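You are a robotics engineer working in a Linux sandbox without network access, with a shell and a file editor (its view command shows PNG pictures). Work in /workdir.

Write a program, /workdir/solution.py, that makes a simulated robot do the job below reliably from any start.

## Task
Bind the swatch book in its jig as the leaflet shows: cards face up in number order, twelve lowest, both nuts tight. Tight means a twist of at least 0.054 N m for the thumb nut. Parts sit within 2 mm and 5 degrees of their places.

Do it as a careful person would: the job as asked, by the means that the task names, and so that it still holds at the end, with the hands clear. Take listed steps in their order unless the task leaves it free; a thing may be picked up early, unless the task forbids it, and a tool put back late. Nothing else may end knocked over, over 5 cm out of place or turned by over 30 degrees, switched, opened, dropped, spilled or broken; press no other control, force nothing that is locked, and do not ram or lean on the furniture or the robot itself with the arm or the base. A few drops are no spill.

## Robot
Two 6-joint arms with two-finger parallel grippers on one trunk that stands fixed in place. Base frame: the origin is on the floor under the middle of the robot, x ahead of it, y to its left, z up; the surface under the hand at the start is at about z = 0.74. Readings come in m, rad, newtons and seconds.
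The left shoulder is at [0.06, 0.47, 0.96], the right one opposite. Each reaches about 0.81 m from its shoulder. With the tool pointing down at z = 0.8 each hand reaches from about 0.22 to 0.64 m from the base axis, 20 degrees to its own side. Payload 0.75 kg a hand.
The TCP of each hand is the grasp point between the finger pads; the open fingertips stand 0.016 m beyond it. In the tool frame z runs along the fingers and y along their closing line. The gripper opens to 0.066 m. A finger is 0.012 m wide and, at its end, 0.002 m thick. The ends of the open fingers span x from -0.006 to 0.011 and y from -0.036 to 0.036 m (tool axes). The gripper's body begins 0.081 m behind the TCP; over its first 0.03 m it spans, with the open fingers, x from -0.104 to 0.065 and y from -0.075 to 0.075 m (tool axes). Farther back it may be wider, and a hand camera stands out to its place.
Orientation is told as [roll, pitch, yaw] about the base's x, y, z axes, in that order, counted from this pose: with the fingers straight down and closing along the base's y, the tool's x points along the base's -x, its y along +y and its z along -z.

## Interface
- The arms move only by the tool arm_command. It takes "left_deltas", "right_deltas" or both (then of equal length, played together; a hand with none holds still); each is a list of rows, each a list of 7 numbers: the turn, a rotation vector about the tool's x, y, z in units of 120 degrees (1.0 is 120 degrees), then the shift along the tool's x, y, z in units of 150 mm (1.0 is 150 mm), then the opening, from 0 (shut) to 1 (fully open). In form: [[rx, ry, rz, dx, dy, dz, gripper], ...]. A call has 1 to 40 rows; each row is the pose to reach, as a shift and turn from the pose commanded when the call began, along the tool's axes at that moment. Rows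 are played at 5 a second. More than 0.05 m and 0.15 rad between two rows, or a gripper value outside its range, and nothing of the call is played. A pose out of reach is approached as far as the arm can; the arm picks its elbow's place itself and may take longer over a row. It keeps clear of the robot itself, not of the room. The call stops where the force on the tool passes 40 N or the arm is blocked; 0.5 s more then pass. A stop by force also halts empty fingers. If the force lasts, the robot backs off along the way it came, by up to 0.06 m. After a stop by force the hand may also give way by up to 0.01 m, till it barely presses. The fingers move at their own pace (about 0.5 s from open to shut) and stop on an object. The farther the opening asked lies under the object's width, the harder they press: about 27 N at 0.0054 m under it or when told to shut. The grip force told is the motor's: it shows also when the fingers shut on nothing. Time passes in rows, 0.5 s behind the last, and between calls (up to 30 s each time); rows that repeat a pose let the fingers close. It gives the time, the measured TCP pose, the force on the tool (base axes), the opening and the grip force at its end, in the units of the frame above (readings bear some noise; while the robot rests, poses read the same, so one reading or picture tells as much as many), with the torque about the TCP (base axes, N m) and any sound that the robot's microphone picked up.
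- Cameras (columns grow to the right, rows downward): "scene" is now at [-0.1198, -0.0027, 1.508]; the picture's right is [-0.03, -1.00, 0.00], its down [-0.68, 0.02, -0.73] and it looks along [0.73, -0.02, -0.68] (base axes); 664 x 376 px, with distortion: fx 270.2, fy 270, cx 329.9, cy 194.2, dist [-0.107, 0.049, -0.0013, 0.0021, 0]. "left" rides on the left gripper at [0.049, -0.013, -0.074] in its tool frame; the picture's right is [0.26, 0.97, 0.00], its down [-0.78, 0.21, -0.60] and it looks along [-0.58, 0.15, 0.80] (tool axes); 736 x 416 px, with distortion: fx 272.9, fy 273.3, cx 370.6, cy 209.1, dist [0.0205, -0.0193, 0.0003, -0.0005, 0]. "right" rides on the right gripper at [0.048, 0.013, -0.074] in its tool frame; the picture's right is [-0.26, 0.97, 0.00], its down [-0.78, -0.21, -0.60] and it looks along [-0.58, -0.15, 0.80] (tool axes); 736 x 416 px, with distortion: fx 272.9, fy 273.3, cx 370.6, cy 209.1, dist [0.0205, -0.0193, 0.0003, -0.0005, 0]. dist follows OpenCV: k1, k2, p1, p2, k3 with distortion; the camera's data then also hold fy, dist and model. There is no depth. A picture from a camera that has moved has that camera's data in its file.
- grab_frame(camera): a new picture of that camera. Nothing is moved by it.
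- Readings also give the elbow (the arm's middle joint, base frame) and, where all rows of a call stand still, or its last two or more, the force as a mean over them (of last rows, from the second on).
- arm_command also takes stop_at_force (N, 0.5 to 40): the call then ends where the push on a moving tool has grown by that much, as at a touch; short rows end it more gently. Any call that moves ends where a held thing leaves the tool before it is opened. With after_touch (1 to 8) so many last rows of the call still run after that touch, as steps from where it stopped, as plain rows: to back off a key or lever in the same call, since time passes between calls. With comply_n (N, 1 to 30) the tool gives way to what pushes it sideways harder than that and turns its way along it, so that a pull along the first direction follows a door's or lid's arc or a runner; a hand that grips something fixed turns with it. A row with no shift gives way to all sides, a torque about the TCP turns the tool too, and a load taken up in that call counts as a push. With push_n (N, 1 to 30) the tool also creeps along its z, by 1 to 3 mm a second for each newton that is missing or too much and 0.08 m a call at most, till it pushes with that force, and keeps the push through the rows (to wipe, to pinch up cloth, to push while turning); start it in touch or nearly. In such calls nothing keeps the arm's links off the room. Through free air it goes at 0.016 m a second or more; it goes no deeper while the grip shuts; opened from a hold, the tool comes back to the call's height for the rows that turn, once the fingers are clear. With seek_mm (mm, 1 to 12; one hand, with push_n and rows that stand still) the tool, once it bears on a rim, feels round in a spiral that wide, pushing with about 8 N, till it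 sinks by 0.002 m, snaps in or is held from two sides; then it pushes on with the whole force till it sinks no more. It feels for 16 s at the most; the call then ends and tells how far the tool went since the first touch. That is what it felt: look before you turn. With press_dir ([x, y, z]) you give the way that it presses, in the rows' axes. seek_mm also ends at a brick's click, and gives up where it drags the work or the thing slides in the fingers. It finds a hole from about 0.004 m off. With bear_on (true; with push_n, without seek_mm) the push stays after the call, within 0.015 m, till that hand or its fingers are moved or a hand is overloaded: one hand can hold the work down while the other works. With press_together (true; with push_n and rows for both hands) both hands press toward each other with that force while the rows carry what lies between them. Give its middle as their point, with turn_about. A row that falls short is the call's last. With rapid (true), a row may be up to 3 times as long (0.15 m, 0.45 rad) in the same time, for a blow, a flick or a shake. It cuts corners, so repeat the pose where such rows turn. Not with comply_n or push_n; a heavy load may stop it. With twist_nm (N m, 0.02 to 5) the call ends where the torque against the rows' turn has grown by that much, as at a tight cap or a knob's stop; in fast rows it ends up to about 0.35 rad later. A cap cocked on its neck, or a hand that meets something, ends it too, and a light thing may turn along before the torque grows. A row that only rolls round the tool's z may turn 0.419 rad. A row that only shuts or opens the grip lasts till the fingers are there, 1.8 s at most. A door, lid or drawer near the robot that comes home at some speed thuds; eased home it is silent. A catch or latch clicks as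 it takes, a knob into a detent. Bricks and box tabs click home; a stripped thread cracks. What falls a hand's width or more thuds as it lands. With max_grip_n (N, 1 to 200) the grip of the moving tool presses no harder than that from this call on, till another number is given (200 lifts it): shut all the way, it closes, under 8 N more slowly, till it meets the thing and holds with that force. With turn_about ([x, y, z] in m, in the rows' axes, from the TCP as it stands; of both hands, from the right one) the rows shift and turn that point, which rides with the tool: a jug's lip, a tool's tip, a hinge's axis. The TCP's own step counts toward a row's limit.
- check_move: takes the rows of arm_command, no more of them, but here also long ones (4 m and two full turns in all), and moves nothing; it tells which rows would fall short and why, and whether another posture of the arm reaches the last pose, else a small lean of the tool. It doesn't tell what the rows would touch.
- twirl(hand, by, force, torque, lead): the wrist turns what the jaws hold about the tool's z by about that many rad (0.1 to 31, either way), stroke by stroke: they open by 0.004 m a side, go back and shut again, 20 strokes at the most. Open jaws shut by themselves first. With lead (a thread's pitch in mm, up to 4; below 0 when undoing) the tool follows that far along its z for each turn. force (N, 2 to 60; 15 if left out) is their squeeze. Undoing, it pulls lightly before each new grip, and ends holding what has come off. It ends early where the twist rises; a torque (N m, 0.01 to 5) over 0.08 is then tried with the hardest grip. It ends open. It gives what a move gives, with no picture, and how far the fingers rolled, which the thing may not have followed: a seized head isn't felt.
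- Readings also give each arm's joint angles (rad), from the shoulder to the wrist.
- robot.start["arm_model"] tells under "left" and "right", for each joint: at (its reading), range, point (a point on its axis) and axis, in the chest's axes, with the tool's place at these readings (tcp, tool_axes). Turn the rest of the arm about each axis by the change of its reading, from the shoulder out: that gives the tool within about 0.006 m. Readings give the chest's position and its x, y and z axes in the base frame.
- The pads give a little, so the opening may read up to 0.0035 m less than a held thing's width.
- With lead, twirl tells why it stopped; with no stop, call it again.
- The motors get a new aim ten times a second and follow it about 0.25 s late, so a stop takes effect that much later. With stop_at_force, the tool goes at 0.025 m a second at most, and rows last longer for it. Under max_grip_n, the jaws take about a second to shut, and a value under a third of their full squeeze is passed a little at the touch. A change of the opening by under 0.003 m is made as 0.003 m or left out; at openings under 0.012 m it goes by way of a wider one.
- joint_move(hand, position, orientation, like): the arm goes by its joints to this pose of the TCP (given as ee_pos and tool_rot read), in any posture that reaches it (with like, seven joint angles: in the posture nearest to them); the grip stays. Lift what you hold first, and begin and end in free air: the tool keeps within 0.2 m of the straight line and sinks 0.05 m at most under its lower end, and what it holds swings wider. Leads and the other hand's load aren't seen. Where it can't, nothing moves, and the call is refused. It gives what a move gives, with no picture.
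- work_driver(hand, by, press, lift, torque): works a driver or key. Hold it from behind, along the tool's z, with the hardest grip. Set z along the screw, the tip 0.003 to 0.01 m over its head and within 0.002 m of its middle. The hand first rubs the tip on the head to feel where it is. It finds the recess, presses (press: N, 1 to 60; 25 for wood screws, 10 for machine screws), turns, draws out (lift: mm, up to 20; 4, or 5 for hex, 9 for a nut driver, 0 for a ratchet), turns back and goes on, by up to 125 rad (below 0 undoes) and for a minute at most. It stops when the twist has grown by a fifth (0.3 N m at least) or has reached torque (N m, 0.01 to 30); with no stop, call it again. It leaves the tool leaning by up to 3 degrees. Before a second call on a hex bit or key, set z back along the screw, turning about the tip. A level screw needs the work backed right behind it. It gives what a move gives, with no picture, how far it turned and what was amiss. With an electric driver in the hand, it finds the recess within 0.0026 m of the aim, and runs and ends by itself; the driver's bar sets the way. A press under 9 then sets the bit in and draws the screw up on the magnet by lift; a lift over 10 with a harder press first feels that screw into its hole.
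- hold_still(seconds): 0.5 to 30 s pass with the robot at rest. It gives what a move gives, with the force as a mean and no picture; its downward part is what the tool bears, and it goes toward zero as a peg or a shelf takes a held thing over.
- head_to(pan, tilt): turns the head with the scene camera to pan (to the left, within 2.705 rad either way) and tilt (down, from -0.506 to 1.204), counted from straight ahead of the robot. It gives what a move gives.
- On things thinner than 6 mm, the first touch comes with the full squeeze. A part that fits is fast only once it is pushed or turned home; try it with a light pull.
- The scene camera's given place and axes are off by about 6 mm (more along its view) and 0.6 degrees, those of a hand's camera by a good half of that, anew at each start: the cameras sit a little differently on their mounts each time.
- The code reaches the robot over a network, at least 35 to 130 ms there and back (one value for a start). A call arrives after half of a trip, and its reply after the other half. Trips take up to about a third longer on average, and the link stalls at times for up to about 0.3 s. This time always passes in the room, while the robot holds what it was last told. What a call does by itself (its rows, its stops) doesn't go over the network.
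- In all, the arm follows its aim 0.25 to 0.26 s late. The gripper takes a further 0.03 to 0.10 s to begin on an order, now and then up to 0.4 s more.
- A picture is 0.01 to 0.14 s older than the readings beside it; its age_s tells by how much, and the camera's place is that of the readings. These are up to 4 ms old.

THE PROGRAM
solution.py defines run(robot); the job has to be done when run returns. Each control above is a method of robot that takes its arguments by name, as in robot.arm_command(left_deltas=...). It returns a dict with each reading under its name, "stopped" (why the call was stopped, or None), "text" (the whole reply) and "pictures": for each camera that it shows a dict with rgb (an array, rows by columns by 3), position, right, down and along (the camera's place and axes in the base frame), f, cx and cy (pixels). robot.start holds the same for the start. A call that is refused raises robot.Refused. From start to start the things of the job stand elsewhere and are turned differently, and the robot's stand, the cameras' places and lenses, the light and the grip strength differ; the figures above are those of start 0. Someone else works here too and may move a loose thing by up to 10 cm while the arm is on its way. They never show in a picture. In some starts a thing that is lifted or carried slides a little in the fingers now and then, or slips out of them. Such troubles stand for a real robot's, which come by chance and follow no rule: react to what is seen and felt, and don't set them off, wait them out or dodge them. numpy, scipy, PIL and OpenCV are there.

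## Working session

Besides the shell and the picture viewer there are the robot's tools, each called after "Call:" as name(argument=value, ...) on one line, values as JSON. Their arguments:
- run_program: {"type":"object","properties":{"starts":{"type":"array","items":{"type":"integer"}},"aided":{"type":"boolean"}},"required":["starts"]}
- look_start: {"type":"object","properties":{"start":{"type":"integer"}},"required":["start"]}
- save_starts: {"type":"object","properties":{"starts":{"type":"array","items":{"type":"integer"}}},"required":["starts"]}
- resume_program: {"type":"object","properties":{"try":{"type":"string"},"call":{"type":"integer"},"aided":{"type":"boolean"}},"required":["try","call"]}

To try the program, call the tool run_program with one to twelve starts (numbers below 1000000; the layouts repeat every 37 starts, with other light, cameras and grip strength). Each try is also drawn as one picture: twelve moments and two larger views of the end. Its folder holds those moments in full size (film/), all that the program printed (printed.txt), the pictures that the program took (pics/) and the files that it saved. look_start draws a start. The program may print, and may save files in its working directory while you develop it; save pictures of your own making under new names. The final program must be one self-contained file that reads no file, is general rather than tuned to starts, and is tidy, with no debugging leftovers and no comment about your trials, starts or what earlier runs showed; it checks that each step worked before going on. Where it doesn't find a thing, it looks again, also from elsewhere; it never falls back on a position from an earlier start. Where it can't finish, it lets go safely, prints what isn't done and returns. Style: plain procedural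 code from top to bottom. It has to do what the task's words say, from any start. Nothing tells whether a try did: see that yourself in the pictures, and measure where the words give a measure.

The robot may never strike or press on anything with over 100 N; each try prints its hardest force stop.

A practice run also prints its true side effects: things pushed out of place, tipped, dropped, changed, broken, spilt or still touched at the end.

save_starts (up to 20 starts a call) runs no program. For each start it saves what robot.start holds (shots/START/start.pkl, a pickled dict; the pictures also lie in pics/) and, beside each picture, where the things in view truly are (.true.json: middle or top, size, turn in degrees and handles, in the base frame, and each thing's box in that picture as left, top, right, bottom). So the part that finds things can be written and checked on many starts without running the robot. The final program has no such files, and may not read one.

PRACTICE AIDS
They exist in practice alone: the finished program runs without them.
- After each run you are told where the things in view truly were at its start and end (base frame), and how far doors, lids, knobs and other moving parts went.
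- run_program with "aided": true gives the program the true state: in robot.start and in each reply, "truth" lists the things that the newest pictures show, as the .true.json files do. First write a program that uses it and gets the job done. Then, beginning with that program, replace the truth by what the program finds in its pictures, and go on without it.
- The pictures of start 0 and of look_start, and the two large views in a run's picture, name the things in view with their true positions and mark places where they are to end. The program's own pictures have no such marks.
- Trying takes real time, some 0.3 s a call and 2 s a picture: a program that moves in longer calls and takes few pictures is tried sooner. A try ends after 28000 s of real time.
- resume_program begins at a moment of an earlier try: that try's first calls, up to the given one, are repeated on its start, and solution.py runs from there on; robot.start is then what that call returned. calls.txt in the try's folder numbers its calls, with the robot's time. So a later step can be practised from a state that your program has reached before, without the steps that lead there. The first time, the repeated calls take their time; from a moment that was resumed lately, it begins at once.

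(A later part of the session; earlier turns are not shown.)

```bash
cd /workdir && cat src/i_book.py
```

```text
# ---------------------------------------------------------------- stacking the book

def stack_height(job):
    return sum(thing.shape.thick for thing in job.things if thing.placed and thing.shape in (CARD, FRONT, BAR))


def free_posts(job):
    return HOLES[sum(nut.placed for nut in job.nuts):]


def seats(job, part):
    """The poses in which a part has its place in the book; for a nut, on the tip of a free post."""
    if part is job.back:
        return [job.jig.T @ pose(UP * (JIG_BED + THICK))]
    if part in job.nuts:
        place = free_posts(job)[0] + UP * (POST_HEIGHT + NUT_HEIGHT)
    else:
        place = HOLES.mean(0) - part.shape.marks.mean(0) + UP * (stack_height(job) + part.shape.thick)
    return [job.back.T @ pose(place) @ turned for turned in part.shape.turns]


def is_seated(job, part, tolerance=2 * MM):
    corners = corners_of(part.shape)
    misses = [apply(part.T, corners) - apply(seat, corners) for seat in seats(job, part)]
    return any(np.abs(miss[:, 2]).max() < tolerance and np.abs(miss).max() < 9 * MM for miss in misses)


def is_entered(job, part):
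    """Has the part gone into the jig's pocket, or onto the posts?"""
    if part is job.back:
        return is_seated(job, part, 2.5 * MM) and tilt_of(part.T) < 1.2 * DEG
    if part.shape in (LYING_NUT, STANDING_BAR):
        return False
    holes = apply(inv(job.back.T) @ part.T, part.shape.marks - UP * part.shape.thick)
    return norm(holes[:, None, :2] - free_posts(job)[:, :2], axis=2).min(1).max() < 3.5 * MM \
        and holes[:, 2].max() < POST_HEIGHT + (3 if part.shape is NUT else -1.2) * MM


def play_in_hole(view, hole):
    """How far a post stands from the middle of its hole in the bar, going by the dark gap at its foot."""
    out = ring_edge(np.zeros(3), 1.0, 32)[:, :3]
    out = out[out @ unit((view.T[:3, 3] - hole) * (1, 1, 0)) > -0.2]
    offsets = footprint(Record(box=rectangle(0, 0, 1.6, 1.6)), 0.2 * MM)
    offsets = offsets[norm(offsets, axis=1) < 0.85 * MM]
    post, gap = (sample(channel(view, "dark"), project(view, hole + offsets[:, None] + out * (POST_RADIUS + step)))
                 for step in (-0.3 * MM, 0.3 * MM))
    return offsets[(gap - post).mean(1).argmax()]


def sight_posts(job, view):
    """Measure where the free posts stand, and tell if they are there."""
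    def merit(fit):
        return fit.support * min(1.0, fit.seen / 0.6) - off_by(fit.T, before, posts) / 0.1

    for nut in job.nuts:
        if nut.placed:
            mask_out(view, apply(nut.T, corners_of(NUT)), 3)
    posts, before = free_posts(job), job.back.T
    shape = (barred_posts_shape if job.bar.placed else posts_shape)(posts, stack_height(job))
    doubt = np.r_[[4 * MM] * 2, (0.1 if job.bar.placed else 1) * MM, [0.2 * DEG] * 2, 1.5 * DEG]
    fits = [fit_edges([view], shape, shifted(before, x * MM, y * MM), doubt, True)
            for x, y in ((0, 0), (4, 0), (-4, 0), (0, 4), (0, -4))]
    fit = max(fits, key=merit)
    if fit.support < 0.75:
        swings = [level_pose(*HOLES.mean(0), yaw * DEG) @ pose(-HOLES.mean(0)) for yaw in (0, 3, -3)]
        fit = max([fit] + [fit_edges([view], shape, fit.T @ swing, doubt, True) for swing in swings], key=merit)
    if fit.support < 0.65 or fit.seen < 0.55:
        return False
    seen = level_pose(*fit.T[:3, 3], yaw_of(fit.T))
    if job.bar.placed:
        seen = shifted(seen, *play_in_hole(view, apply(fit.T, posts[0] + UP * stack_height(job))))
    move_along(book_of(job), before, seen)
    job.back.T = seen
    return True


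def aiming_poses(job, arm, hand):
    """Poses beside a hand's pose; first those in reach from which the fingers and their load leave the goal in sight."""
    is_back = arm.held is job.back
    if is_back:
        tops = apply(job.jig.T, [(JIG_STRIPE[0], 0, 0)])
        points = tops[None]
    else:
        tops = apply(job.back.T, free_posts(job) + UP * POST_HEIGHT)
        depths = np.linspace(0, POST_HEIGHT - stack_height(job), 6)
        points = tops[:, None] + [(x * MM, y * MM, -depth) for x in (4, -4) for y in (4, -4) for depth in depths]
    x, y, _ = apply(inv(hand), tops.mean(0))
    aside = np.sign((arm.shoulder - tops.mean(0)) @ hand[:3, 1]) * (arm.grasp.width / 2 + (38 if is_back else 30) * MM)
    steps = [hand[:3, :2] @ (x - ahead * MM, y + side * wide * aside)
             for side in (1, -1) for ahead in (30, 18) for wide in (1, 1.3)]

    def drawbacks(T):
        in_sight = unhidden(arm.view, project(arm.view, apply(arm.view.tool @ inv(T), points)))
        return strain(arm, T, 0.0) == np.inf, -min(in_sight.mean(), 0.8)

    return sorted((shifted(hand, *step - hand[:3, 2] * step[2] / hand[2, 2]) for step in steps), key=drawbacks)


def take_aim(job, arm, hand):
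    """Look at the held part and at what it goes into, from beside and above the hand's pose at the entry."""
    for place in aiming_poses(job, arm, shifted(hand, z=22 * MM))[:4]:
        travel(job, arm, place)
        view = fit_in_hand(job, arm)
        if sight(job, view, job.jig) if arm.held is job.back else sight_posts(job, view):
            return
    raise Trouble("the jig is not where it was")


def line_up(arm, hand, points, tolerance):
    """Come down to just over a pose, with some points of the held part exactly over their places."""
    move(arm, shifted(hand, z=22 * MM), step=0.015)
    creep(arm, shifted(hand, z=13 * MM))
    creep(arm, shifted(hand, z=7 * MM))
    settle(arm, shifted(hand, z=3 * MM), tolerance, points, 10)


def insert(job, arm, which):
    """Lower the held part into the jig's pocket or onto the posts."""
    part = arm.held
    marks, entry = part.shape.marks, JIG_WALLS - JIG_BED if part is job.back else POST_HEIGHT - stack_height(job)
    for _ in range(4):
        take_aim(job, arm, shifted(seats(job, part)[which], z=entry) @ inv(arm.in_hand))
        seat = seats(job, part)[which]
        mouth = shifted(seat, z=entry)
        hand = within_reach(arm, mouth @ inv(arm.in_hand), apply(mouth, marks.mean(0) - UP * part.shape.thick))
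        line_up(arm, hand, apply(arm.in_hand, marks), 1.2 * MM if part is job.back else 0.7 * MM)
        lower(arm, shifted(hand, z=-4.5 * MM), 1.2 * MM)
        fit_in_hand(job, arm)
        if apply(arm.T @ arm.in_hand, marks)[:, 2].max() < mouth[2, 3] - 2 * MM:
            break
        creep(arm, shifted(hand, z=15 * MM), 5 * MM, free=False)
    else:
        raise Trouble(f"the {part.name} does not go into its place")
    room = apply(hand, finger_points(arm.opening))[:, 2].min() - (seat[2, 3] - part.shape.thick + 1 * MM)
    lower(arm, shifted(hand, z=-min(entry, room)), 4 * MM)
    let_go(arm, max(35 * MM, 10 * MM - arm.grasp.depth))
    part.T = seat
    if not sight(job, view_of(job, arm, part), part) or not is_entered(job, part):
        raise Trouble(f"the {part.name} does not lie in its place")


def press_home(job, part):
    """Press a part down with the shut fingers if it has stuck on the posts."""
    touches = [grip(0 if part is job.bar else 30, 0, yaw, 0, (-1,), room=0) for yaw in (0, 180, 90, 270)]
    for _ in range(2):
        touch = None if is_seated(job, part) else plan_grasp(job, part, grasps(job, part, grips=touches), [part.T])
        if touch:
            reach_for(job, part, touch)
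            arm, seat = touch.arm, min(seats(job, part), key=lambda seat: off_by(seat, part.T, HOLES))
            lower(arm, shifted(arm.T, z=(seat @ touch.hand)[2, 3] - 2.5 * MM - arm.T[2, 3]))
            let_go(arm)
            part.T = seat
            if not sight(job, view_of(job, arm, part), part):
                raise Trouble(f"the {part.name} does not lie in its place")
    if not is_seated(job, part, 4 * MM):
        raise Trouble(f"the {part.name} does not go down the posts")


# ---------------------------------------------------------------- the nuts

PITCH = 0.8 * MM
THREAD_RUN = 5 * MM                             # from where a nut takes on its post down to the bar
STROKE = 160 * DEG                              # of the wrist, to either side
NUT_OPENING = 2 * NUT_RADIUS + 12 * MM
TIGHT = 0.065                                   # N m beyond the wrist's own friction
BEARING = 7 * MM                                # of the aim under a turning hand, to keep the light book down in its pocket


def seated_height(job):
    return job.back.T[2, 3] + stack_height(job) + NUT_HEIGHT


def upright_hand(arm, point, rolled):
    """The hand pointing straight down and rolled so far, with its fingertips about a point of a nut's axis."""
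    return hand_pose(point, facing_yaw(arm, point) - rolled) @ pose(TIP - NUT_AXIS)


def has_followed(job, before, after):
    """Has the front cover gone with the hand between two views?  It tips about its far end, so half the way counts."""
    face = apply(job.front.T, footprint(Record(box=rectangle(35, 0, 64, 58)), 1 * MM)[None])
    way = apply(after.tool, NUT_AXIS) - apply(before.tool, NUT_AXIS)
    was, stayed, followed = project(before, face), project(after, face), project(after, face + way / 2)
    seen = unhidden(before, was) & unhidden(after, stayed) & unhidden(after, followed)
    old, new = (cv2.GaussianBlur(view.rgb, (0, 0), 1.5) for view in (before, after))
    misses = [np.abs(sample(new, pixels) - sample(old, was))[seen].sum() for pixels in (followed, stayed)]
    return misses[0] < misses[1]


def comes_along(job, arm):
    """Pull lightly on the held nut, twice, and tell if the book follows it or it is drawn down in the fingers."""
    before, in_hand = fit_in_hand(job, arm), arm.in_hand
    for _ in range(2):
        for _ in range(3):
            if arm.T[2, 3] < before.tool[2, 3] + 2.5 * MM:
                creep(arm, shifted(before.tool, z=3.5 * MM), 1.2 * MM, free=False)
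        after = fit_in_hand(job, arm)
        if has_followed(job, before, after) or arm.in_hand[2, 3] > in_hand[2, 3] + 2 * MM:
            return True
        before = after
    return False


def start_nut(job, arm):
    """Press the held nut onto its post with a short turn.  Until it holds there, try again a little to the sides.

    It takes only with its collar down, so one that holds nowhere is to be turned over.
    """
    nut = arm.held

    def on_tip(offset):
        middle = apply(seats(job, nut)[0], offset - UP * NUT_HEIGHT / 2)
        over_book = wrap(facing_yaw(arm, middle) - yaw_of(job.back.T) - np.pi)
        hand = upright_hand(arm, middle, np.clip(over_book - 0.4, -STROKE, STROKE - 0.8))
        held = apply(arm.in_hand, -UP * NUT_HEIGHT / 2)
        return shifted(hand, *middle - apply(hand, held)), held

    near, far = (ring_edge(np.zeros(3), radius * MM, count)[:, :3] for radius, count in ((1.2, 5), (2.2, 6)))
    for offset in [np.zeros(3), *near[::-1], *far]:
        take_aim(job, arm, on_tip(offset)[0])
        hand, held = on_tip(offset)
        if norm((held - NUT_AXIS)[:2]) > 4 * MM or tilt_of(arm.in_hand) > 6 * DEG:
            raise Trouble(f"the {nut.name} sits askew in the fingers")
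        line_up(arm, hand, held, 0.5 * MM)
        creep(arm, shifted(hand, z=-4 * MM), 1.2 * MM, free=False)
        move(arm, shifted(arm.T, z=-2.5 * MM))
        roll(arm, 0.8, held)
        pressed = arm.T
        if comes_along(job, arm):
            creep(arm, shifted(pressed, z=-1 * MM), 1.2 * MM, free=False)
            let_go(arm, 22 * MM)
            nut.T[2, 3] = seated_height(job) + THREAD_RUN
            return
        creep(arm, shifted(arm.T, z=7 * MM), 5 * MM, free=False)
    nut.face = -UP
    raise Trouble(f"the {nut.name} does not take on its post")


def sight_nut(job, arm, nut):
    """Measure a nut on its post from close above, starting from several guesses, as it hardly shows against the bar."""
    view, guesses = hand_view(arm), ring_edge(np.zeros(3), 4 * MM, 6)[:, :3]
    fits = [fit_thing(job, [view], nut, nut.T, LEVEL, True)]
    if fits[0].score < FOUND:
        fits = ranked(fits + [fit_thing(job, [view], nut, shifted(nut.T, *guess), LEVEL, True) for guess in guesses])
    if fits[0].score < 0.6 or norm(fits[0].T[:2, 3] - nut.T[:2, 3]) > 8 * MM:
        nut.placed = False
        raise Trouble(f"the {nut.name} is not on its post")
    accept(nut, fits[0])


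def grip_nut(job, arm, nut, level):
    """Roll the open hand back about a nut on its post, and grip that with the fingertips at a level."""
    roll_to(arm, -STROKE, 0.7)
    sight_nut(job, arm, nut)
    hand = upright_hand(arm, np.r_[nut.T[:2, 3], level], -STROKE)
    if off_by(hand, arm.T, NUT_AXIS, (1, 1, 0.5)) > 0.8 * MM:
        settle(arm, hand, 0.7 * MM, NUT_AXIS, 8)
    set_grip(arm, 0)
    if not is_gripping(arm, 2 * NUT_RADIUS):
        raise Trouble(f"the fingers have missed the {nut.name}")


def turn_nut(arm, nut, seated, twists, lead):
    """Turn a gripped nut by one stroke, in shorter steps as it nears its seat, and add the twists felt to the list.

    Tells if it has become tight.  The stroke also ends if the hand rises, as it then lifts the book.
    """
    first, to_go, level, is_tight = len(twists), (nut.T[2, 3] - seated) / PITCH * 2 * np.pi, arm.T[2, 3], False
    angle = np.clip(to_go + 6, 2.5, 2 * STROKE)
    relax(arm, lead)
    while angle > 0.05 and not is_tight and arm.T[2, 3] < level + 1.5 * MM:
        idle = np.median(twists[:max(first, len(twists) - 4)])
        step = min(angle, 0.2 if max(twists[-2:]) > idle + 0.05 else np.clip(to_go - 14, 0.8, 1.6))
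        twists.append(roll(arm, step))
        angle, to_go, nut.T = angle - step, to_go - step, shifted(nut.T, z=-PITCH * step / (2 * np.pi))
        is_tight = len(twists) >= first + 4 and np.mean(twists[-4:]) > idle + TIGHT * (1.5 if to_go > 14 else 1)
    relax(arm)
    return is_tight


def tighten(job, nut):
    """Run a nut down its post, stroke by stroke, until two grips in a row have felt it tight.

    The hand's aim bears down, and leads against the way in which the strokes drag the jig.
    """
    place, seated = nut.T[:3, 3].copy(), seated_height(job)
    arm = min(job.arms, key=lambda arm: stretch(arm, upright_hand(arm, place, 0)))
    nut.T, nut.placed = level_pose(*place, 0), True
    if norm(apply(arm.T, NUT_AXIS) - place) > 0.03:
        choose_opening(arm, NUT_OPENING)
    arm.grip = NUT_OPENING
    travel(job, arm, upright_hand(arm, place + UP * 20 * MM, -STROKE))
    twists, tight, lead = [roll(arm, 0.4) for _ in range(6)], 0, -UP * BEARING
    for angle in (-STROKE, STROKE):
        roll_to(arm, angle, 1.0)
    for _ in range(20):
        grip_nut(job, arm, nut, max(nut.T[2, 3] - 7.5 * MM, seated - 6 * MM))
        tight = (tight + 1) * turn_nut(arm, nut, seated, twists, lead)
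        drift = (apply(arm.T, NUT_AXIS) - nut.T[:3, 3])[:2]
        nut.T, lead[:2] = shifted(nut.T, *drift), np.clip(lead[:2] - 0.4 * drift, -3 * MM, 3 * MM)
        set_grip(arm, NUT_OPENING)
        if tight == 2:
            break
    else:
        raise Trouble(f"the {nut.name} does not become tight")
    move_along([thing for thing in book_of(job) if thing is not nut], pose(place), pose(nut.T[:3, 3]))
    nut.T[2, 3] = seated
    let_go(arm)


# ---------------------------------------------------------------- squaring the book

COVER_SEAT = TABLE + JIG_BASE + JIG_BED + 40.5 * MM     # the height of the front cover's face


def rides_up(cover):
    """Does the book rest on a wall of the jig's pocket, going by its front cover's pose?"""
    return apply(cover, corners_of(FRONT))[:, 2].max() > COVER_SEAT + 4 * MM


def step_to_seat(job):
    """Look at the book from two sides.  Gives the step that nudges it down into the middle of the jig's pocket."""
    cover, point, views, steps = job.front, job.front.T[:3, 3], [], []
    arm = nearer_arm(job, point)
    for swing in (-80 * DEG, 80 * DEG):
        travel(job, arm, view_pose(arm, point - UP * 0.03, facing_yaw(arm, point) + swing, 0.22))
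        views.append(view_of(job, arm, cover))
    fit = fit_thing(job, views, cover, cover.T, LOOSE, True)
    if fit.score > FOUND:
        cover.T = fit.T if rides_up(fit.T) else level_pose(*fit.T[:2, 3], COVER_SEAT, yaw_of(fit.T))
    for view in views:
        if sight(job, view, cover) and sight(job, view, job.jig):
            steps.append(difference(level_pose(*job.jig.T[:2, 3], COVER_SEAT, yaw_of(job.jig.T)), cover.T))
    if not steps:
        raise Trouble("the book is not where it was")
    move_along([part for part in book_of(job)[1:] if part is not cover], job.back.T, cover.T)
    return np.mean(steps, 0)


def is_out(job, step):
    """Is the book out of the jig's pocket, going by the step to its seat?"""
    return rides_up(job.front.T) or off_by(nudged(job.front.T, step), job.front.T, corners_of(FRONT)) > 12 * MM


def shift_book(job, step):
    """Squeeze the sheets flush and nudge the book by a step.  If it is out of the pocket, it is lifted over the walls."""
    cover, lifted = job.front, is_out(job, step)
    seat = nudged(cover.T, step)
    grasp = plan_grasp(job, cover, grasps(job, cover, grips=BOOK_GRIPS), [seat])
    if not grasp:
        raise Trouble("there is no way to take the book")
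    take_hold(job, cover, grasp)
    arm, hand = grasp.arm, (seat if lifted else nudged(cover.T, step)) @ grasp.hand
    if lifted:
        rise = np.clip(off_by(hand, arm.T), 10 * MM, 40 * MM)
        move(arm, shifted(arm.T, z=rise), shifted(hand, z=rise), step=6 * MM)
    settle(arm, shifted(hand, z=8 * MM * lifted), 0.5 * MM, tries=5)
    if lifted:
        lower(arm, hand, 1.2 * MM)
    move_along(book_of(job)[1:], cover.T, hand @ inv(grasp.hand))
    cover.T = level_pose(*cover.T[:2, 3], COVER_SEAT, yaw_of(cover.T))
    let_go(arm, grasp.rise + 10 * MM)


def square_book(job, last=None):
    """See that the book lies on the jig's bed.  After the bar it is squeezed flush; then and after both nuts, centred."""
    for count in range(6):
        step = step_to_seat(job)
        centred = off_by(nudged(job.front.T, step), job.front.T, [np.zeros(3), HOLES.mean(0)]) < 1.25 * MM
        may_rest = (count or last is not job.bar) and (centred or count > 2 or last not in (job.bar, job.nuts[1]))
        if may_rest and not is_out(job, step):
            return
        shift_book(job, step)
    raise Trouble("the book does not go down into the jig")
```

```bash
cd /workdir && cat src/h_hand.py && cat src/g_plan.py
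```

```text
# ---------------------------------------------------------------- handling

def nut_in_hand(arm, seen):
    """One picture hardly tells how far off a nut is: it has kept its height in the fingers or has slid straight down."""
    ray = seen[:3, 3] - arm.mount[:3, 3]
    level = shifted(seen, *ray * (arm.in_hand[2, 3] - seen[2, 3]) / ray[2])
    across = level[0, 3] - arm.in_hand[0, 3]
    return shifted(level, *-ray * across / ray[0]) if across > 1.3 * MM else level


def fit_in_hand(job, arm):
    """Measure how the hand holds its thing.  Gives the view, with the thing masked out."""
    view, thing = hand_view(arm), arm.held
    doubt = np.r_[3 * MM, 0.4 * MM + 0.02 * abs(arm.in_hand[0, 3]), 1.5 * MM, 1.5 * DEG, 3 * DEG, 1.5 * DEG]
    fits = [fit_thing(job, [view], thing, arm.T @ arm.in_hand, doubt, True)]
    if fits[0].score < SURE:
        slips = [pose(np.array(shift) * MM) for shift in ((5, 0, 0), (-5, 0, 0), (0, 0, 5), (0, 0, -5))]
        if thing not in job.nuts:
            slips += [pose(TIP, turn((0, angle * DEG, 0))) @ pose(-TIP) for angle in (-24, -12, 12, 24)]
        fits[0].score += 0.06
        fits = ranked(fits + [fit_thing(job, [view], thing, arm.T @ slip @ arm.in_hand, doubt, True) for slip in slips])
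    unmoved = thing not in job.nuts and off_by(fits[0].T, arm.T @ arm.in_hand, corners_of(thing.shape)) < 2.5 * MM
    if fits[0].score + 0.1 * unmoved < 0.62:
        raise Trouble(f"the hand does not show the {thing.name} as it should")
    seen = inv(arm.T) @ fits[0].T
    arm.in_hand = nut_in_hand(arm, seen) if thing.shape is NUT else seen
    mask_out(view, apply(fits[0].T, corners_of(thing.shape)), 3)
    arm.view = view
    return view


def way_out(job, arm, thing):
    """The shortest slide within the arm's reach that brings a gripped thing out from under others."""
    face = apply(thing.T, footprint(thing.shape))
    below = [other for other in job.things if other.shape not in (CARD, FRONT) or other.placed or other is thing]
    for length, angle in itertools.product(np.arange(0, 60, 5) * MM, ALL_ROUND):
        slide = length * np.array([np.cos(angle), np.sin(angle), 0])
        if np.all(ground(job, face + slide, 1 * MM + 2 * MM * (length > 0), below) < face[:, 2] + 3 * MM) \
                and strain(arm, shifted(arm.T, *slide), 0.0) < np.inf:
            return slide
    return np.zeros(3)


def reach_for(job, thing, grasp):
    """Look at a thing from above its grasp, and bring the fingers down to that."""
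    arm, planned, shape = grasp.arm, thing.T, thing.shape
    choose_opening(arm, grasp.opening)
    travel(job, arm, shifted(planned @ grasp.hand, z=grasp.rise + HOVER))
    if thing in job.parts:
        if not sight(job, view_of(job, arm, thing), thing):
            raise Trouble(f"the {thing.name} is not where it was")
        tips = apply(grasp.hand, finger_points(grasp.opening)[:9])
        if thing.shape is not shape or off_by(planned, thing.T, tips) > 6 * MM:
            raise Moved(f"the {thing.name} lies a little differently")
    hand = thing.T @ grasp.hand
    creep(arm, over(hand, grasp.rise + 17 * MM), 5 * MM)
    settle(arm, over(hand, grasp.rise + 5 * MM), (1.0 if thing in job.nuts or thing.placed else 1.5) * MM)
    lower(arm, hand)


def is_gripping(arm, width):
    return -4.5 * MM < arm.opening - width < 2.5 * MM


def take_hold(job, thing, grasp):
    reach_for(job, thing, grasp)
    set_grip(grasp.arm, 0, thing.shape.force)
    if not is_gripping(grasp.arm, grasp.width):
        job.misses.append(finger_tips(thing.T @ grasp.hand, grasp.opening))
        raise Trouble(f"the fingers have missed the {thing.name}")


def lift(job, arm):
    """Raise the held thing straight up until it is clear of what is beside it."""
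    creep(arm, shifted(arm.T, z=max(15 * MM, headroom(job, arm, arm.T, 3 * MM) + 6 * MM)), 5 * MM, free=False)


def pick(job, thing, grasp):
    arm = grasp.arm
    take_hold(job, thing, grasp)
    slide = way_out(job, arm, thing)
    arm.held, arm.in_hand, arm.grasp = thing, inv(grasp.hand), grasp
    arm.in_hand[[0, 2], 3] = (inv(arm.T) @ thing.T)[[0, 2], 3]
    arm.origin, thing.T = shifted(thing.T, *slide), None
    if slide.any():
        creep(arm, shifted(arm.T, *slide[:2], 1 * MM), free=False)
    lift(job, arm)
    fit_in_hand(job, arm)


def let_go(arm, rise=35 * MM):
    """Open the fingers and draw them straight up."""
    if arm.held:
        arm.held.T, arm.held = arm.T @ arm.in_hand, None
    set_grip(arm, max(arm.grip, arm.opening + 10 * MM))
    move(arm, shifted(arm.T, z=rise), step=8 * MM)


def is_upturned(thing):
    return thing.shape is NUT and thing.face[2] < -0.7


def find_tipped(job, nut):
    """Find a nut that was let go so steeply that it has tipped onto its side, or onto an end."""
    middle = apply(nut.T, -UP * nut.shape.thick / 2)
    nut.shape, yaw = (LYING_NUT, np.arctan2(nut.T[1, 2], nut.T[0, 2])) if nut.shape is NUT else (NUT, 0.0)
    nut.T = level_pose(*middle[:2], ground(job, middle[None], without=[nut])[0] + nut.shape.thick, yaw)
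    locate(job, nut)


def set_down(job, arm, spot):
    thing = arm.held
    travel(job, arm, shifted(spot @ inv(arm.in_hand), z=25 * MM))
    fit_in_hand(job, arm)
    hand = within_reach(arm, spot @ inv(arm.in_hand), spot[:3, 3])
    creep(arm, shifted(hand, z=16 * MM), 5 * MM)
    settle(arm, shifted(hand, z=8 * MM), 2 * MM)
    lower(arm, hand)
    let_go(arm)
    thing.face = (spot @ inv(arm.origin))[:3, :3] @ thing.face
    if tilt_of(spot) > 30 * DEG:
        find_tipped(job, thing)
        return
    thing.T = level_pose(*thing.T[:2, 3], spot[2, 3], yaw_of(thing.T))
    if not sight(job, view_of(job, arm, thing), thing):
        raise Trouble(f"the {thing.name} does not lie where it was put")


def rake(job, thing):
    """Press the shut fingertips on a small part that lies too far off to be gripped, and draw it toward the robot."""
    point, face = thing.T[:3, 3], apply(thing.T, footprint(thing.shape))
    arm = nearer_arm(job, point)
    hand = leant_into_reach(arm, hand_pose(point + UP * 2 * MM, facing_yaw(arm, point)), point)
    reach_for(job, thing, Record(arm=arm, hand=inv(thing.T) @ hand, opening=0.0, rise=6 * MM))
    way = min(([-0.08, y, 0] for y in (0, 0.035, -0.035)), key=lambda way: ground(job, face + way, 5 * MM, [thing]).max())
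    pressing = shifted(arm.T, z=-9 * MM)
    move(arm, pressing, shifted(pressing, *way), step=4 * MM)
    let_go(arm)
    thing.T = shifted(thing.T, *0.8 * np.array(way))
    locate(job, thing)


def topple(job, bar):
    """Push the bar over, where it has come to stand on its edge."""
    push = plan_grasp(job, bar, grasps(job, bar), [bar.T])
    if not push:
        raise Trouble("there is no way to push the spine bar over")
    reach_for(job, bar, push)
    move(push.arm, shifted(push.arm.T, *1.8 * (bar.T[:3, 3] - apply(push.arm.T, TIP))[:2]), step=4 * MM)
    let_go(push.arm)
    locate(job, bar)


def righting_turns(thing):
    """The turns after which a part may be put down: those that bring its face the nearest to the top."""
    ways = (UPTURNED_NUT if is_upturned(thing) else thing.shape).turns
    heights = [turned[2, :3] @ thing.T[:3, :3].T @ thing.face for turned in ways]
    return [turned for turned, height in zip(ways, heights) if height > max(heights) - 0.5]


def put_aside(job, thing, goals=None, leans=LEANS):
    """Move a part to a free spot; with goals, to one from which a new grasp takes it there."""
    if thing.shape is STANDING_BAR:
        topple(job, thing)
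        raise Moved(f"the {thing.name} has been pushed over")
    yaws = [yaw_of(thing.T)] if thing in job.nuts else [yaw_of(job.jig.T), yaw_of(thing.T)]
    handy = nearer_arm(job, thing.T[:3, 3]).shoulder * (1, 0.6, 1) + (0.28, 0, 0)
    if goals and job.front.placed:
        handy = job.jig.T[:3, 3]
    spots = [(cost + norm(spot[:2, 3] - handy[:2]) + 0.2 * k, spot) for k, yaw in enumerate(yaws)
             for cost, spot in free_spots(job, thing, yaw)]
    tried, choice, here, plain = [], None, thing.T, grasps(job, thing)
    options = grasps(job, thing, UPTURNED_NUT.leans, UPTURNED_NUT.grips) if is_upturned(thing) else plain
    for _, spot in sorted(spots, key=lambda spot: spot[0]):
        if any(off_by(spot, other, HOLES) < 0.035 for other in tried + [here]) or len(tried) > 15:
            continue
        tried.append(spot)
        ends = [spot @ turned for turned in righting_turns(thing)]
        grasp = plan_grasp(job, thing, options, ends, landing=True)
        if not grasp and not choice and (thing.shape is LYING_NUT or is_upturned(thing)):
            as_it_lies = plan_grasp(job, thing, plain, [spot], landing=True)
            choice = as_it_lies and (as_it_lies, spot)
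        if grasp:
            thing.T = spot
            onward = goals is None or plan_grasp(job, thing, grasps(job, thing, leans), goals)
            thing.T = here
            if onward or not choice:
                choice = grasp, ends[grasp.goal]
            if onward:
                break
    if not choice and thing.shape in (BAR, NUT) and here[0, 3] > 0.5:
        rake(job, thing)
        raise Moved(f"the {thing.name} has been drawn nearer")
    if not choice:
        raise Trouble(f"there is no way to take the {thing.name}")
    pick(job, thing, choice[0])
    set_down(job, choice[0].arm, choice[1])


def put_back(job, arm):
    """Lay the held thing where it came from or, if it lay badly there, on a free spot near by."""
    spot, grasp, arm.origin = arm.origin, arm.grasp, None
    if tilt_of(spot) > 4 * DEG or spot[2, 3] > ON_RAILS + 15 * MM or arm.held.shape is NUT:
        spots = sorted((free for _, free in free_spots(job, arm.held, yaw_of(spot))), key=lambda free: off_by(free, spot))
        spot = next((free for free in spots if strain(arm, free @ grasp.hand, HOVER) < np.inf), spot)
    lift(job, arm)
    travel(job, arm, shifted(spot @ grasp.hand, z=25 * MM))
    lower(arm, shifted(spot @ grasp.hand, z=1 * MM))


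def free_hands(job):
    """Try once to put back what a hand still holds, and draw the open hands up."""
    for arm in job.arms:
        if arm.held and arm.origin is not None:
            set_grip(arm, 0, arm.held.shape.force)
            if is_gripping(arm, arm.grasp.width):
                put_back(job, arm)
        if arm.grip == 0 or apply(arm.T, TIP)[2] < FREE_AIR - 10 * MM:
            let_go(arm)


def persist(job, thing, step, *arguments, attempts):
    """Try a step with a thing until it works.  After a mishap the hands are freed and the thing is looked for."""
    upset, losses = False, 0
    while True:
        try:
            if upset:
                recover(job, thing)
            return step(job, *arguments)
        except MISHAPS as trouble:
            upset, losses = not isinstance(trouble, Moved), losses + isinstance(trouble, Lost)
            attempts -= 1 if upset else 0.5
            if attempts <= 0 or losses == 2:
                raise
            if upset:
                print(f"{trouble}; trying again")


def recover(job, thing):
    free_hands(job)
    if thing is job.jig or thing in job.parts:
        locate_book(job)
    if job.bar.placed and thing in job.nuts:
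        square_book(job)
    if thing in job.parts and not thing.placed:
        locate_board(job, min(job.boards, key=lambda board: off_by(board.T, thing.T)))
        locate(job, thing)


# ---------------------------------------------------------------- planning grasps

# Points on one finger (y from its inner face) and on the gripper's body, in the tool frame.
FINGER_SECTIONS = ((15.5, (-1, 3.5, 8.3), 2.3), (10, (-3, 3.5, 9.5), 4.8), (2, (-6, 2, 11), 8), (-8, (-9.5, 2, 13), 12),
                   (-20, (-14, -4, 6, 16), 17), (-35, (-19, -7, 6, 19), 24), (-50, (-24, -8, 10, 30), 30))
FINGER_POINTS = np.array([(x, y, z) for z, xs, out in FINGER_SECTIONS for x in xs for y in (0, out / 2, out)]) * MM
BODY_POINTS = np.array([(x, y, z) for x in (-104, -70, -35, 0, 35, 65) for y in range(-75, 76, 25) for z in (-81, -111)]
                       + [(x, y, -68) for x in (35, 50, 65) for y in (-30, 0, 30)]) * MM
HOVER = 30 * MM                                 # of the fingertips over a thing, for a last look
LEANS = np.arange(-50, 51, 5) * DEG


def ground(job, points, margin=0.0, without=()):
    """The height of whatever stands on the table at or within a margin of the points."""
    heights, flat = np.full(points.shape[:-1], TABLE), points[..., :2].reshape(-1, 2)
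    for thing in job.things:
        if thing.T is None or thing in without \
                or norm(np.clip(thing.T[:2, 3], flat.min(0), flat.max(0)) - thing.T[:2, 3]) > thing.shape.radius + margin:
            continue
        into = inv(thing.T[:2, :2]).T
        for z, box in thing.shape.tops:
            origin = apply(thing.T, UP * z)
            local = (points[..., :2] - origin[:2]) @ into
            top = origin[2] + local @ thing.T[2, :2]
            heights = np.where(inside(local[..., 0], local[..., 1], box, margin), np.maximum(heights, top), heights)
    return heights


def footprint(shape, spacing=4 * MM):
    """Points all over a part's face."""
    xs, ys = (np.linspace(*ends, int(np.ptp(ends) / spacing) + 1) for ends in shape.box.reshape(2, 2))
    return np.array([(x, y, 0.0) for x in xs for y in ys])


def finger_points(opening):
    return np.vstack([(FINGER_POINTS + (0, opening / 2, 0)) * (1, side, 1) for side in (1, -1)])


def finger_tips(hand, opening):
    return apply(hand, TIP + np.outer((0.5, -0.5), (0, opening, 0)))


def is_clear(job, points, margin, without=()):
    return np.all(points[:, 2] > ground(job, points, margin, without) - 0.6 * MM)


def headroom(job, arm, T, margin):
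    """How far a hand at T would have to rise for itself and its load to clear what stands within a margin."""
    load = apply(arm.in_hand, footprint(arm.held.shape, 10 * MM) - UP * arm.held.shape.thick)
    points = apply(T, np.vstack([load, finger_points(arm.opening), BODY_POINTS]))
    return (ground(job, points, margin, [job.leaflet]) - points[:, 2]).max()


def crowding(job, thing, hand, width, opening):
    """A cost that grows as the fingers near other things or places where they missed; endless if the hand would hit."""
    stack, tips = book_of(job)[1:] * thing.placed, finger_tips(hand, opening)
    spread, shut = (apply(hand, finger_points(gap)) for gap in (opening, width))
    if is_clear(job, apply(hand, BODY_POINTS) - UP * 8 * MM, 12 * MM):
        for cost, margin in ((0.0, 5 * MM), (1.0, 3.2 * MM), (2.5, 1.9 * MM), (4.0, 0.9 * MM)):
            if is_clear(job, np.vstack([spread, shut]), margin, stack + [thing]) \
                    and is_clear(job, spread, min(margin, 2.9 * MM), stack):
                return cost + 2.0 * sum(norm(tips[:, None] - missed, axis=2).min() < 7 * MM for missed in job.misses)
    return np.inf


def strain(arm, hand, rise):
    """A cost that grows as the arm nears its limits at a pose and up to a rise above it; endless beyond them."""
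    farthest = max(stretch(arm, hand), stretch(arm, shifted(hand, z=rise)))
    failures = sum(norm(wrist_centre(hand) - place) < 0.025 for place in arm.shortfalls)
    if farthest > REACH or too_near(hand) or failures > 1 or abs(rolled := roll_and_lean(arm, hand)[0]) > 165 * DEG:
        return np.inf
    away, sense = wrist_centre(hand) - arm.shoulder, np.sign(arm.axes[0, 2])
    q = joints_for(arm, hand, np.r_[sense * np.arctan2(away[1], away[0]), arm.home[1:3], 0, arm.home[4], -sense * rolled])
    if off_by(hand, true_pose(arm, q)) > 0.5 * MM or q[1] > arm.limits[1, 1] - 1.5 * DEG or q[4] < 12 * DEG \
            or abs(q[5]) > 168 * DEG:
        return np.inf
    return max(0.0, farthest - REACH + 0.025) / 0.012 + max(0.0, 30 * DEG - q[4]) / (10 * DEG) + (rolled / np.pi) ** 2 \
        + 5.0 * failures


def within_reach(arm, hand, pivot):
    """A hand pose, pitched a little about its closing line through a pivot if the arm is too short for it."""
    for angle in np.array([0, 3, -3, 6, -6, 9, -9]) * DEG:
        pitched = pose(pivot, turn(hand[:3, 1] * angle)) @ pose(-pivot) @ hand
        if strain(arm, pitched, 15 * MM) < np.inf:
            return pitched
    raise Trouble(f"the {arm.held.name} has shifted too far in the fingers")


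def grasps(job, thing, leans=LEANS, grips=None):
    """All ways to take a thing that the arms are long enough for, in its own frame, the best first."""
    options = []
    for hold, lean in itertools.product(grips or thing.shape.grips, leans):
        across = turn(UP * hold.yaw)[:, 1]
        for rank, depth in enumerate(hold.depths):
            tips = pose(hold.at + UP * (4.7 * MM * abs(np.sin(lean)) - depth), hold.slant)
            hand = tips @ hand_pose(np.zeros(3), hold.yaw, across * lean) @ pose(UP * hold.inset)
            if thing.shape is NUT:
                hand = hand @ pose(TIP - NUT_AXIS)
            cost = hold.cost + 0.7 * rank + (lean / (22 * DEG)) ** 2
            options += [Record(arm=arm, hand=hand, width=hold.width, opening=hold.opening, firm=hold.firm,
                               depth=depth, rise=max(depth, 6 * MM), cost=cost, effort=None)
                        for arm in job.arms if stretch(arm, thing.T @ hand) < REACH]
    return sorted(options, key=lambda option: option.cost)


def weigh_pickup(job, thing, option):
    """Work out, once, what it costs to get the fingers to a grasp and how far they open for it."""
    if option.effort is None:
        hand, option.effort = thing.T @ option.hand, np.inf
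        start = strain(option.arm, hand, option.rise + HOVER)
        for extra, opening in ((0.0, option.opening), (1.3, option.width + 6 * MM)):
            if start + extra < option.effort:
                effort = start + extra + crowding(job, thing, hand, option.width, opening)
                if effort < option.effort:
                    option.effort, option.opening = effort, opening
    return option.effort


def plan_grasp(job, thing, options, goals, landing=False):
    """The best of the grasps with which the hand also gets to one of the goals; or None.

    With landing, the thing is only set down at the goal, where the fingers need room too.
    """
    best, least, patience = None, np.inf, 40
    for option in options:
        if option.cost >= least or not patience:
            break
        arm = option.arm
        ends = [k for k, goal in enumerate(goals) if stretch(arm, goal @ option.hand) < REACH and (landing or option.firm)]
        if not ends or option.cost + weigh_pickup(job, thing, option) >= least:
            continue
        patience -= landing
        for k in ends:
            hand = goals[k] @ option.hand
            cost = option.cost + option.effort + strain(arm, hand, 0.06)
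            if cost < least and not (landing and crowding(job, thing, hand, option.width, option.opening) > 1):
                best, least = Record(**vars(option), goal=k, total=cost), cost
    return best


def free_spots(job, thing, yaw):
    """Poses at which a part would lie flat and free on the boards, on the cards or on the book's front cover."""
    shape, spots = thing.shape, []
    loose = [other for other in job.parts if not other.placed and other is not thing]
    sheets, small = ([other for other in loose if (other.shape in (CARD, FRONT)) == flat] for flat in (True, False))
    areas = [(board.T, board.shape.box - np.sign(board.shape.box) * 19 * MM) for board in job.boards]
    areas += [(job.front.T, rectangle(22, 0, 15, 0))] * job.front.placed
    centres = np.vstack([apply(T, footprint(Record(box=box), 14 * MM)) for T, box in areas])
    face = footprint(shape, 5 * MM if shape.box is PLATE else 3 * MM)
    points = centres[:, None] + apply(level_pose(0, 0, 0, yaw), face)
    levels = ground(job, points, 7 * MM, [thing]).max(1)
    borne = ground(job, points, -1.5 * MM, [thing]) > levels[:, None] - 1 * MM
    on_cards, crowded = ((ground(job, points, margin, set(job.things) - set(others)) > TABLE).any(1)
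                         for margin, others in ((12 * MM, sheets), (16 * MM, small)))
    spread = 0.4 * shape.box[1::2] + (8 * MM * (shape is BACK), 0)
    quarters = [np.all(face[:, :2] * signs > spread, axis=1) for signs in itertools.product((1, -1), repeat=2)]
    free = (levels > TABLE + 3 * MM) & ~crowded & (~on_cards | (shape is BACK))
    for centre, level, touching, covering in zip(centres[free], levels[free], borne[free], on_cards[free]):
        if all(touching[quarter].any() for quarter in quarters):
            spots.append((0.2 * covering - 0.1 * touching.mean(), level_pose(*centre[:2], level + shape.thick, yaw)))
    return spots
```

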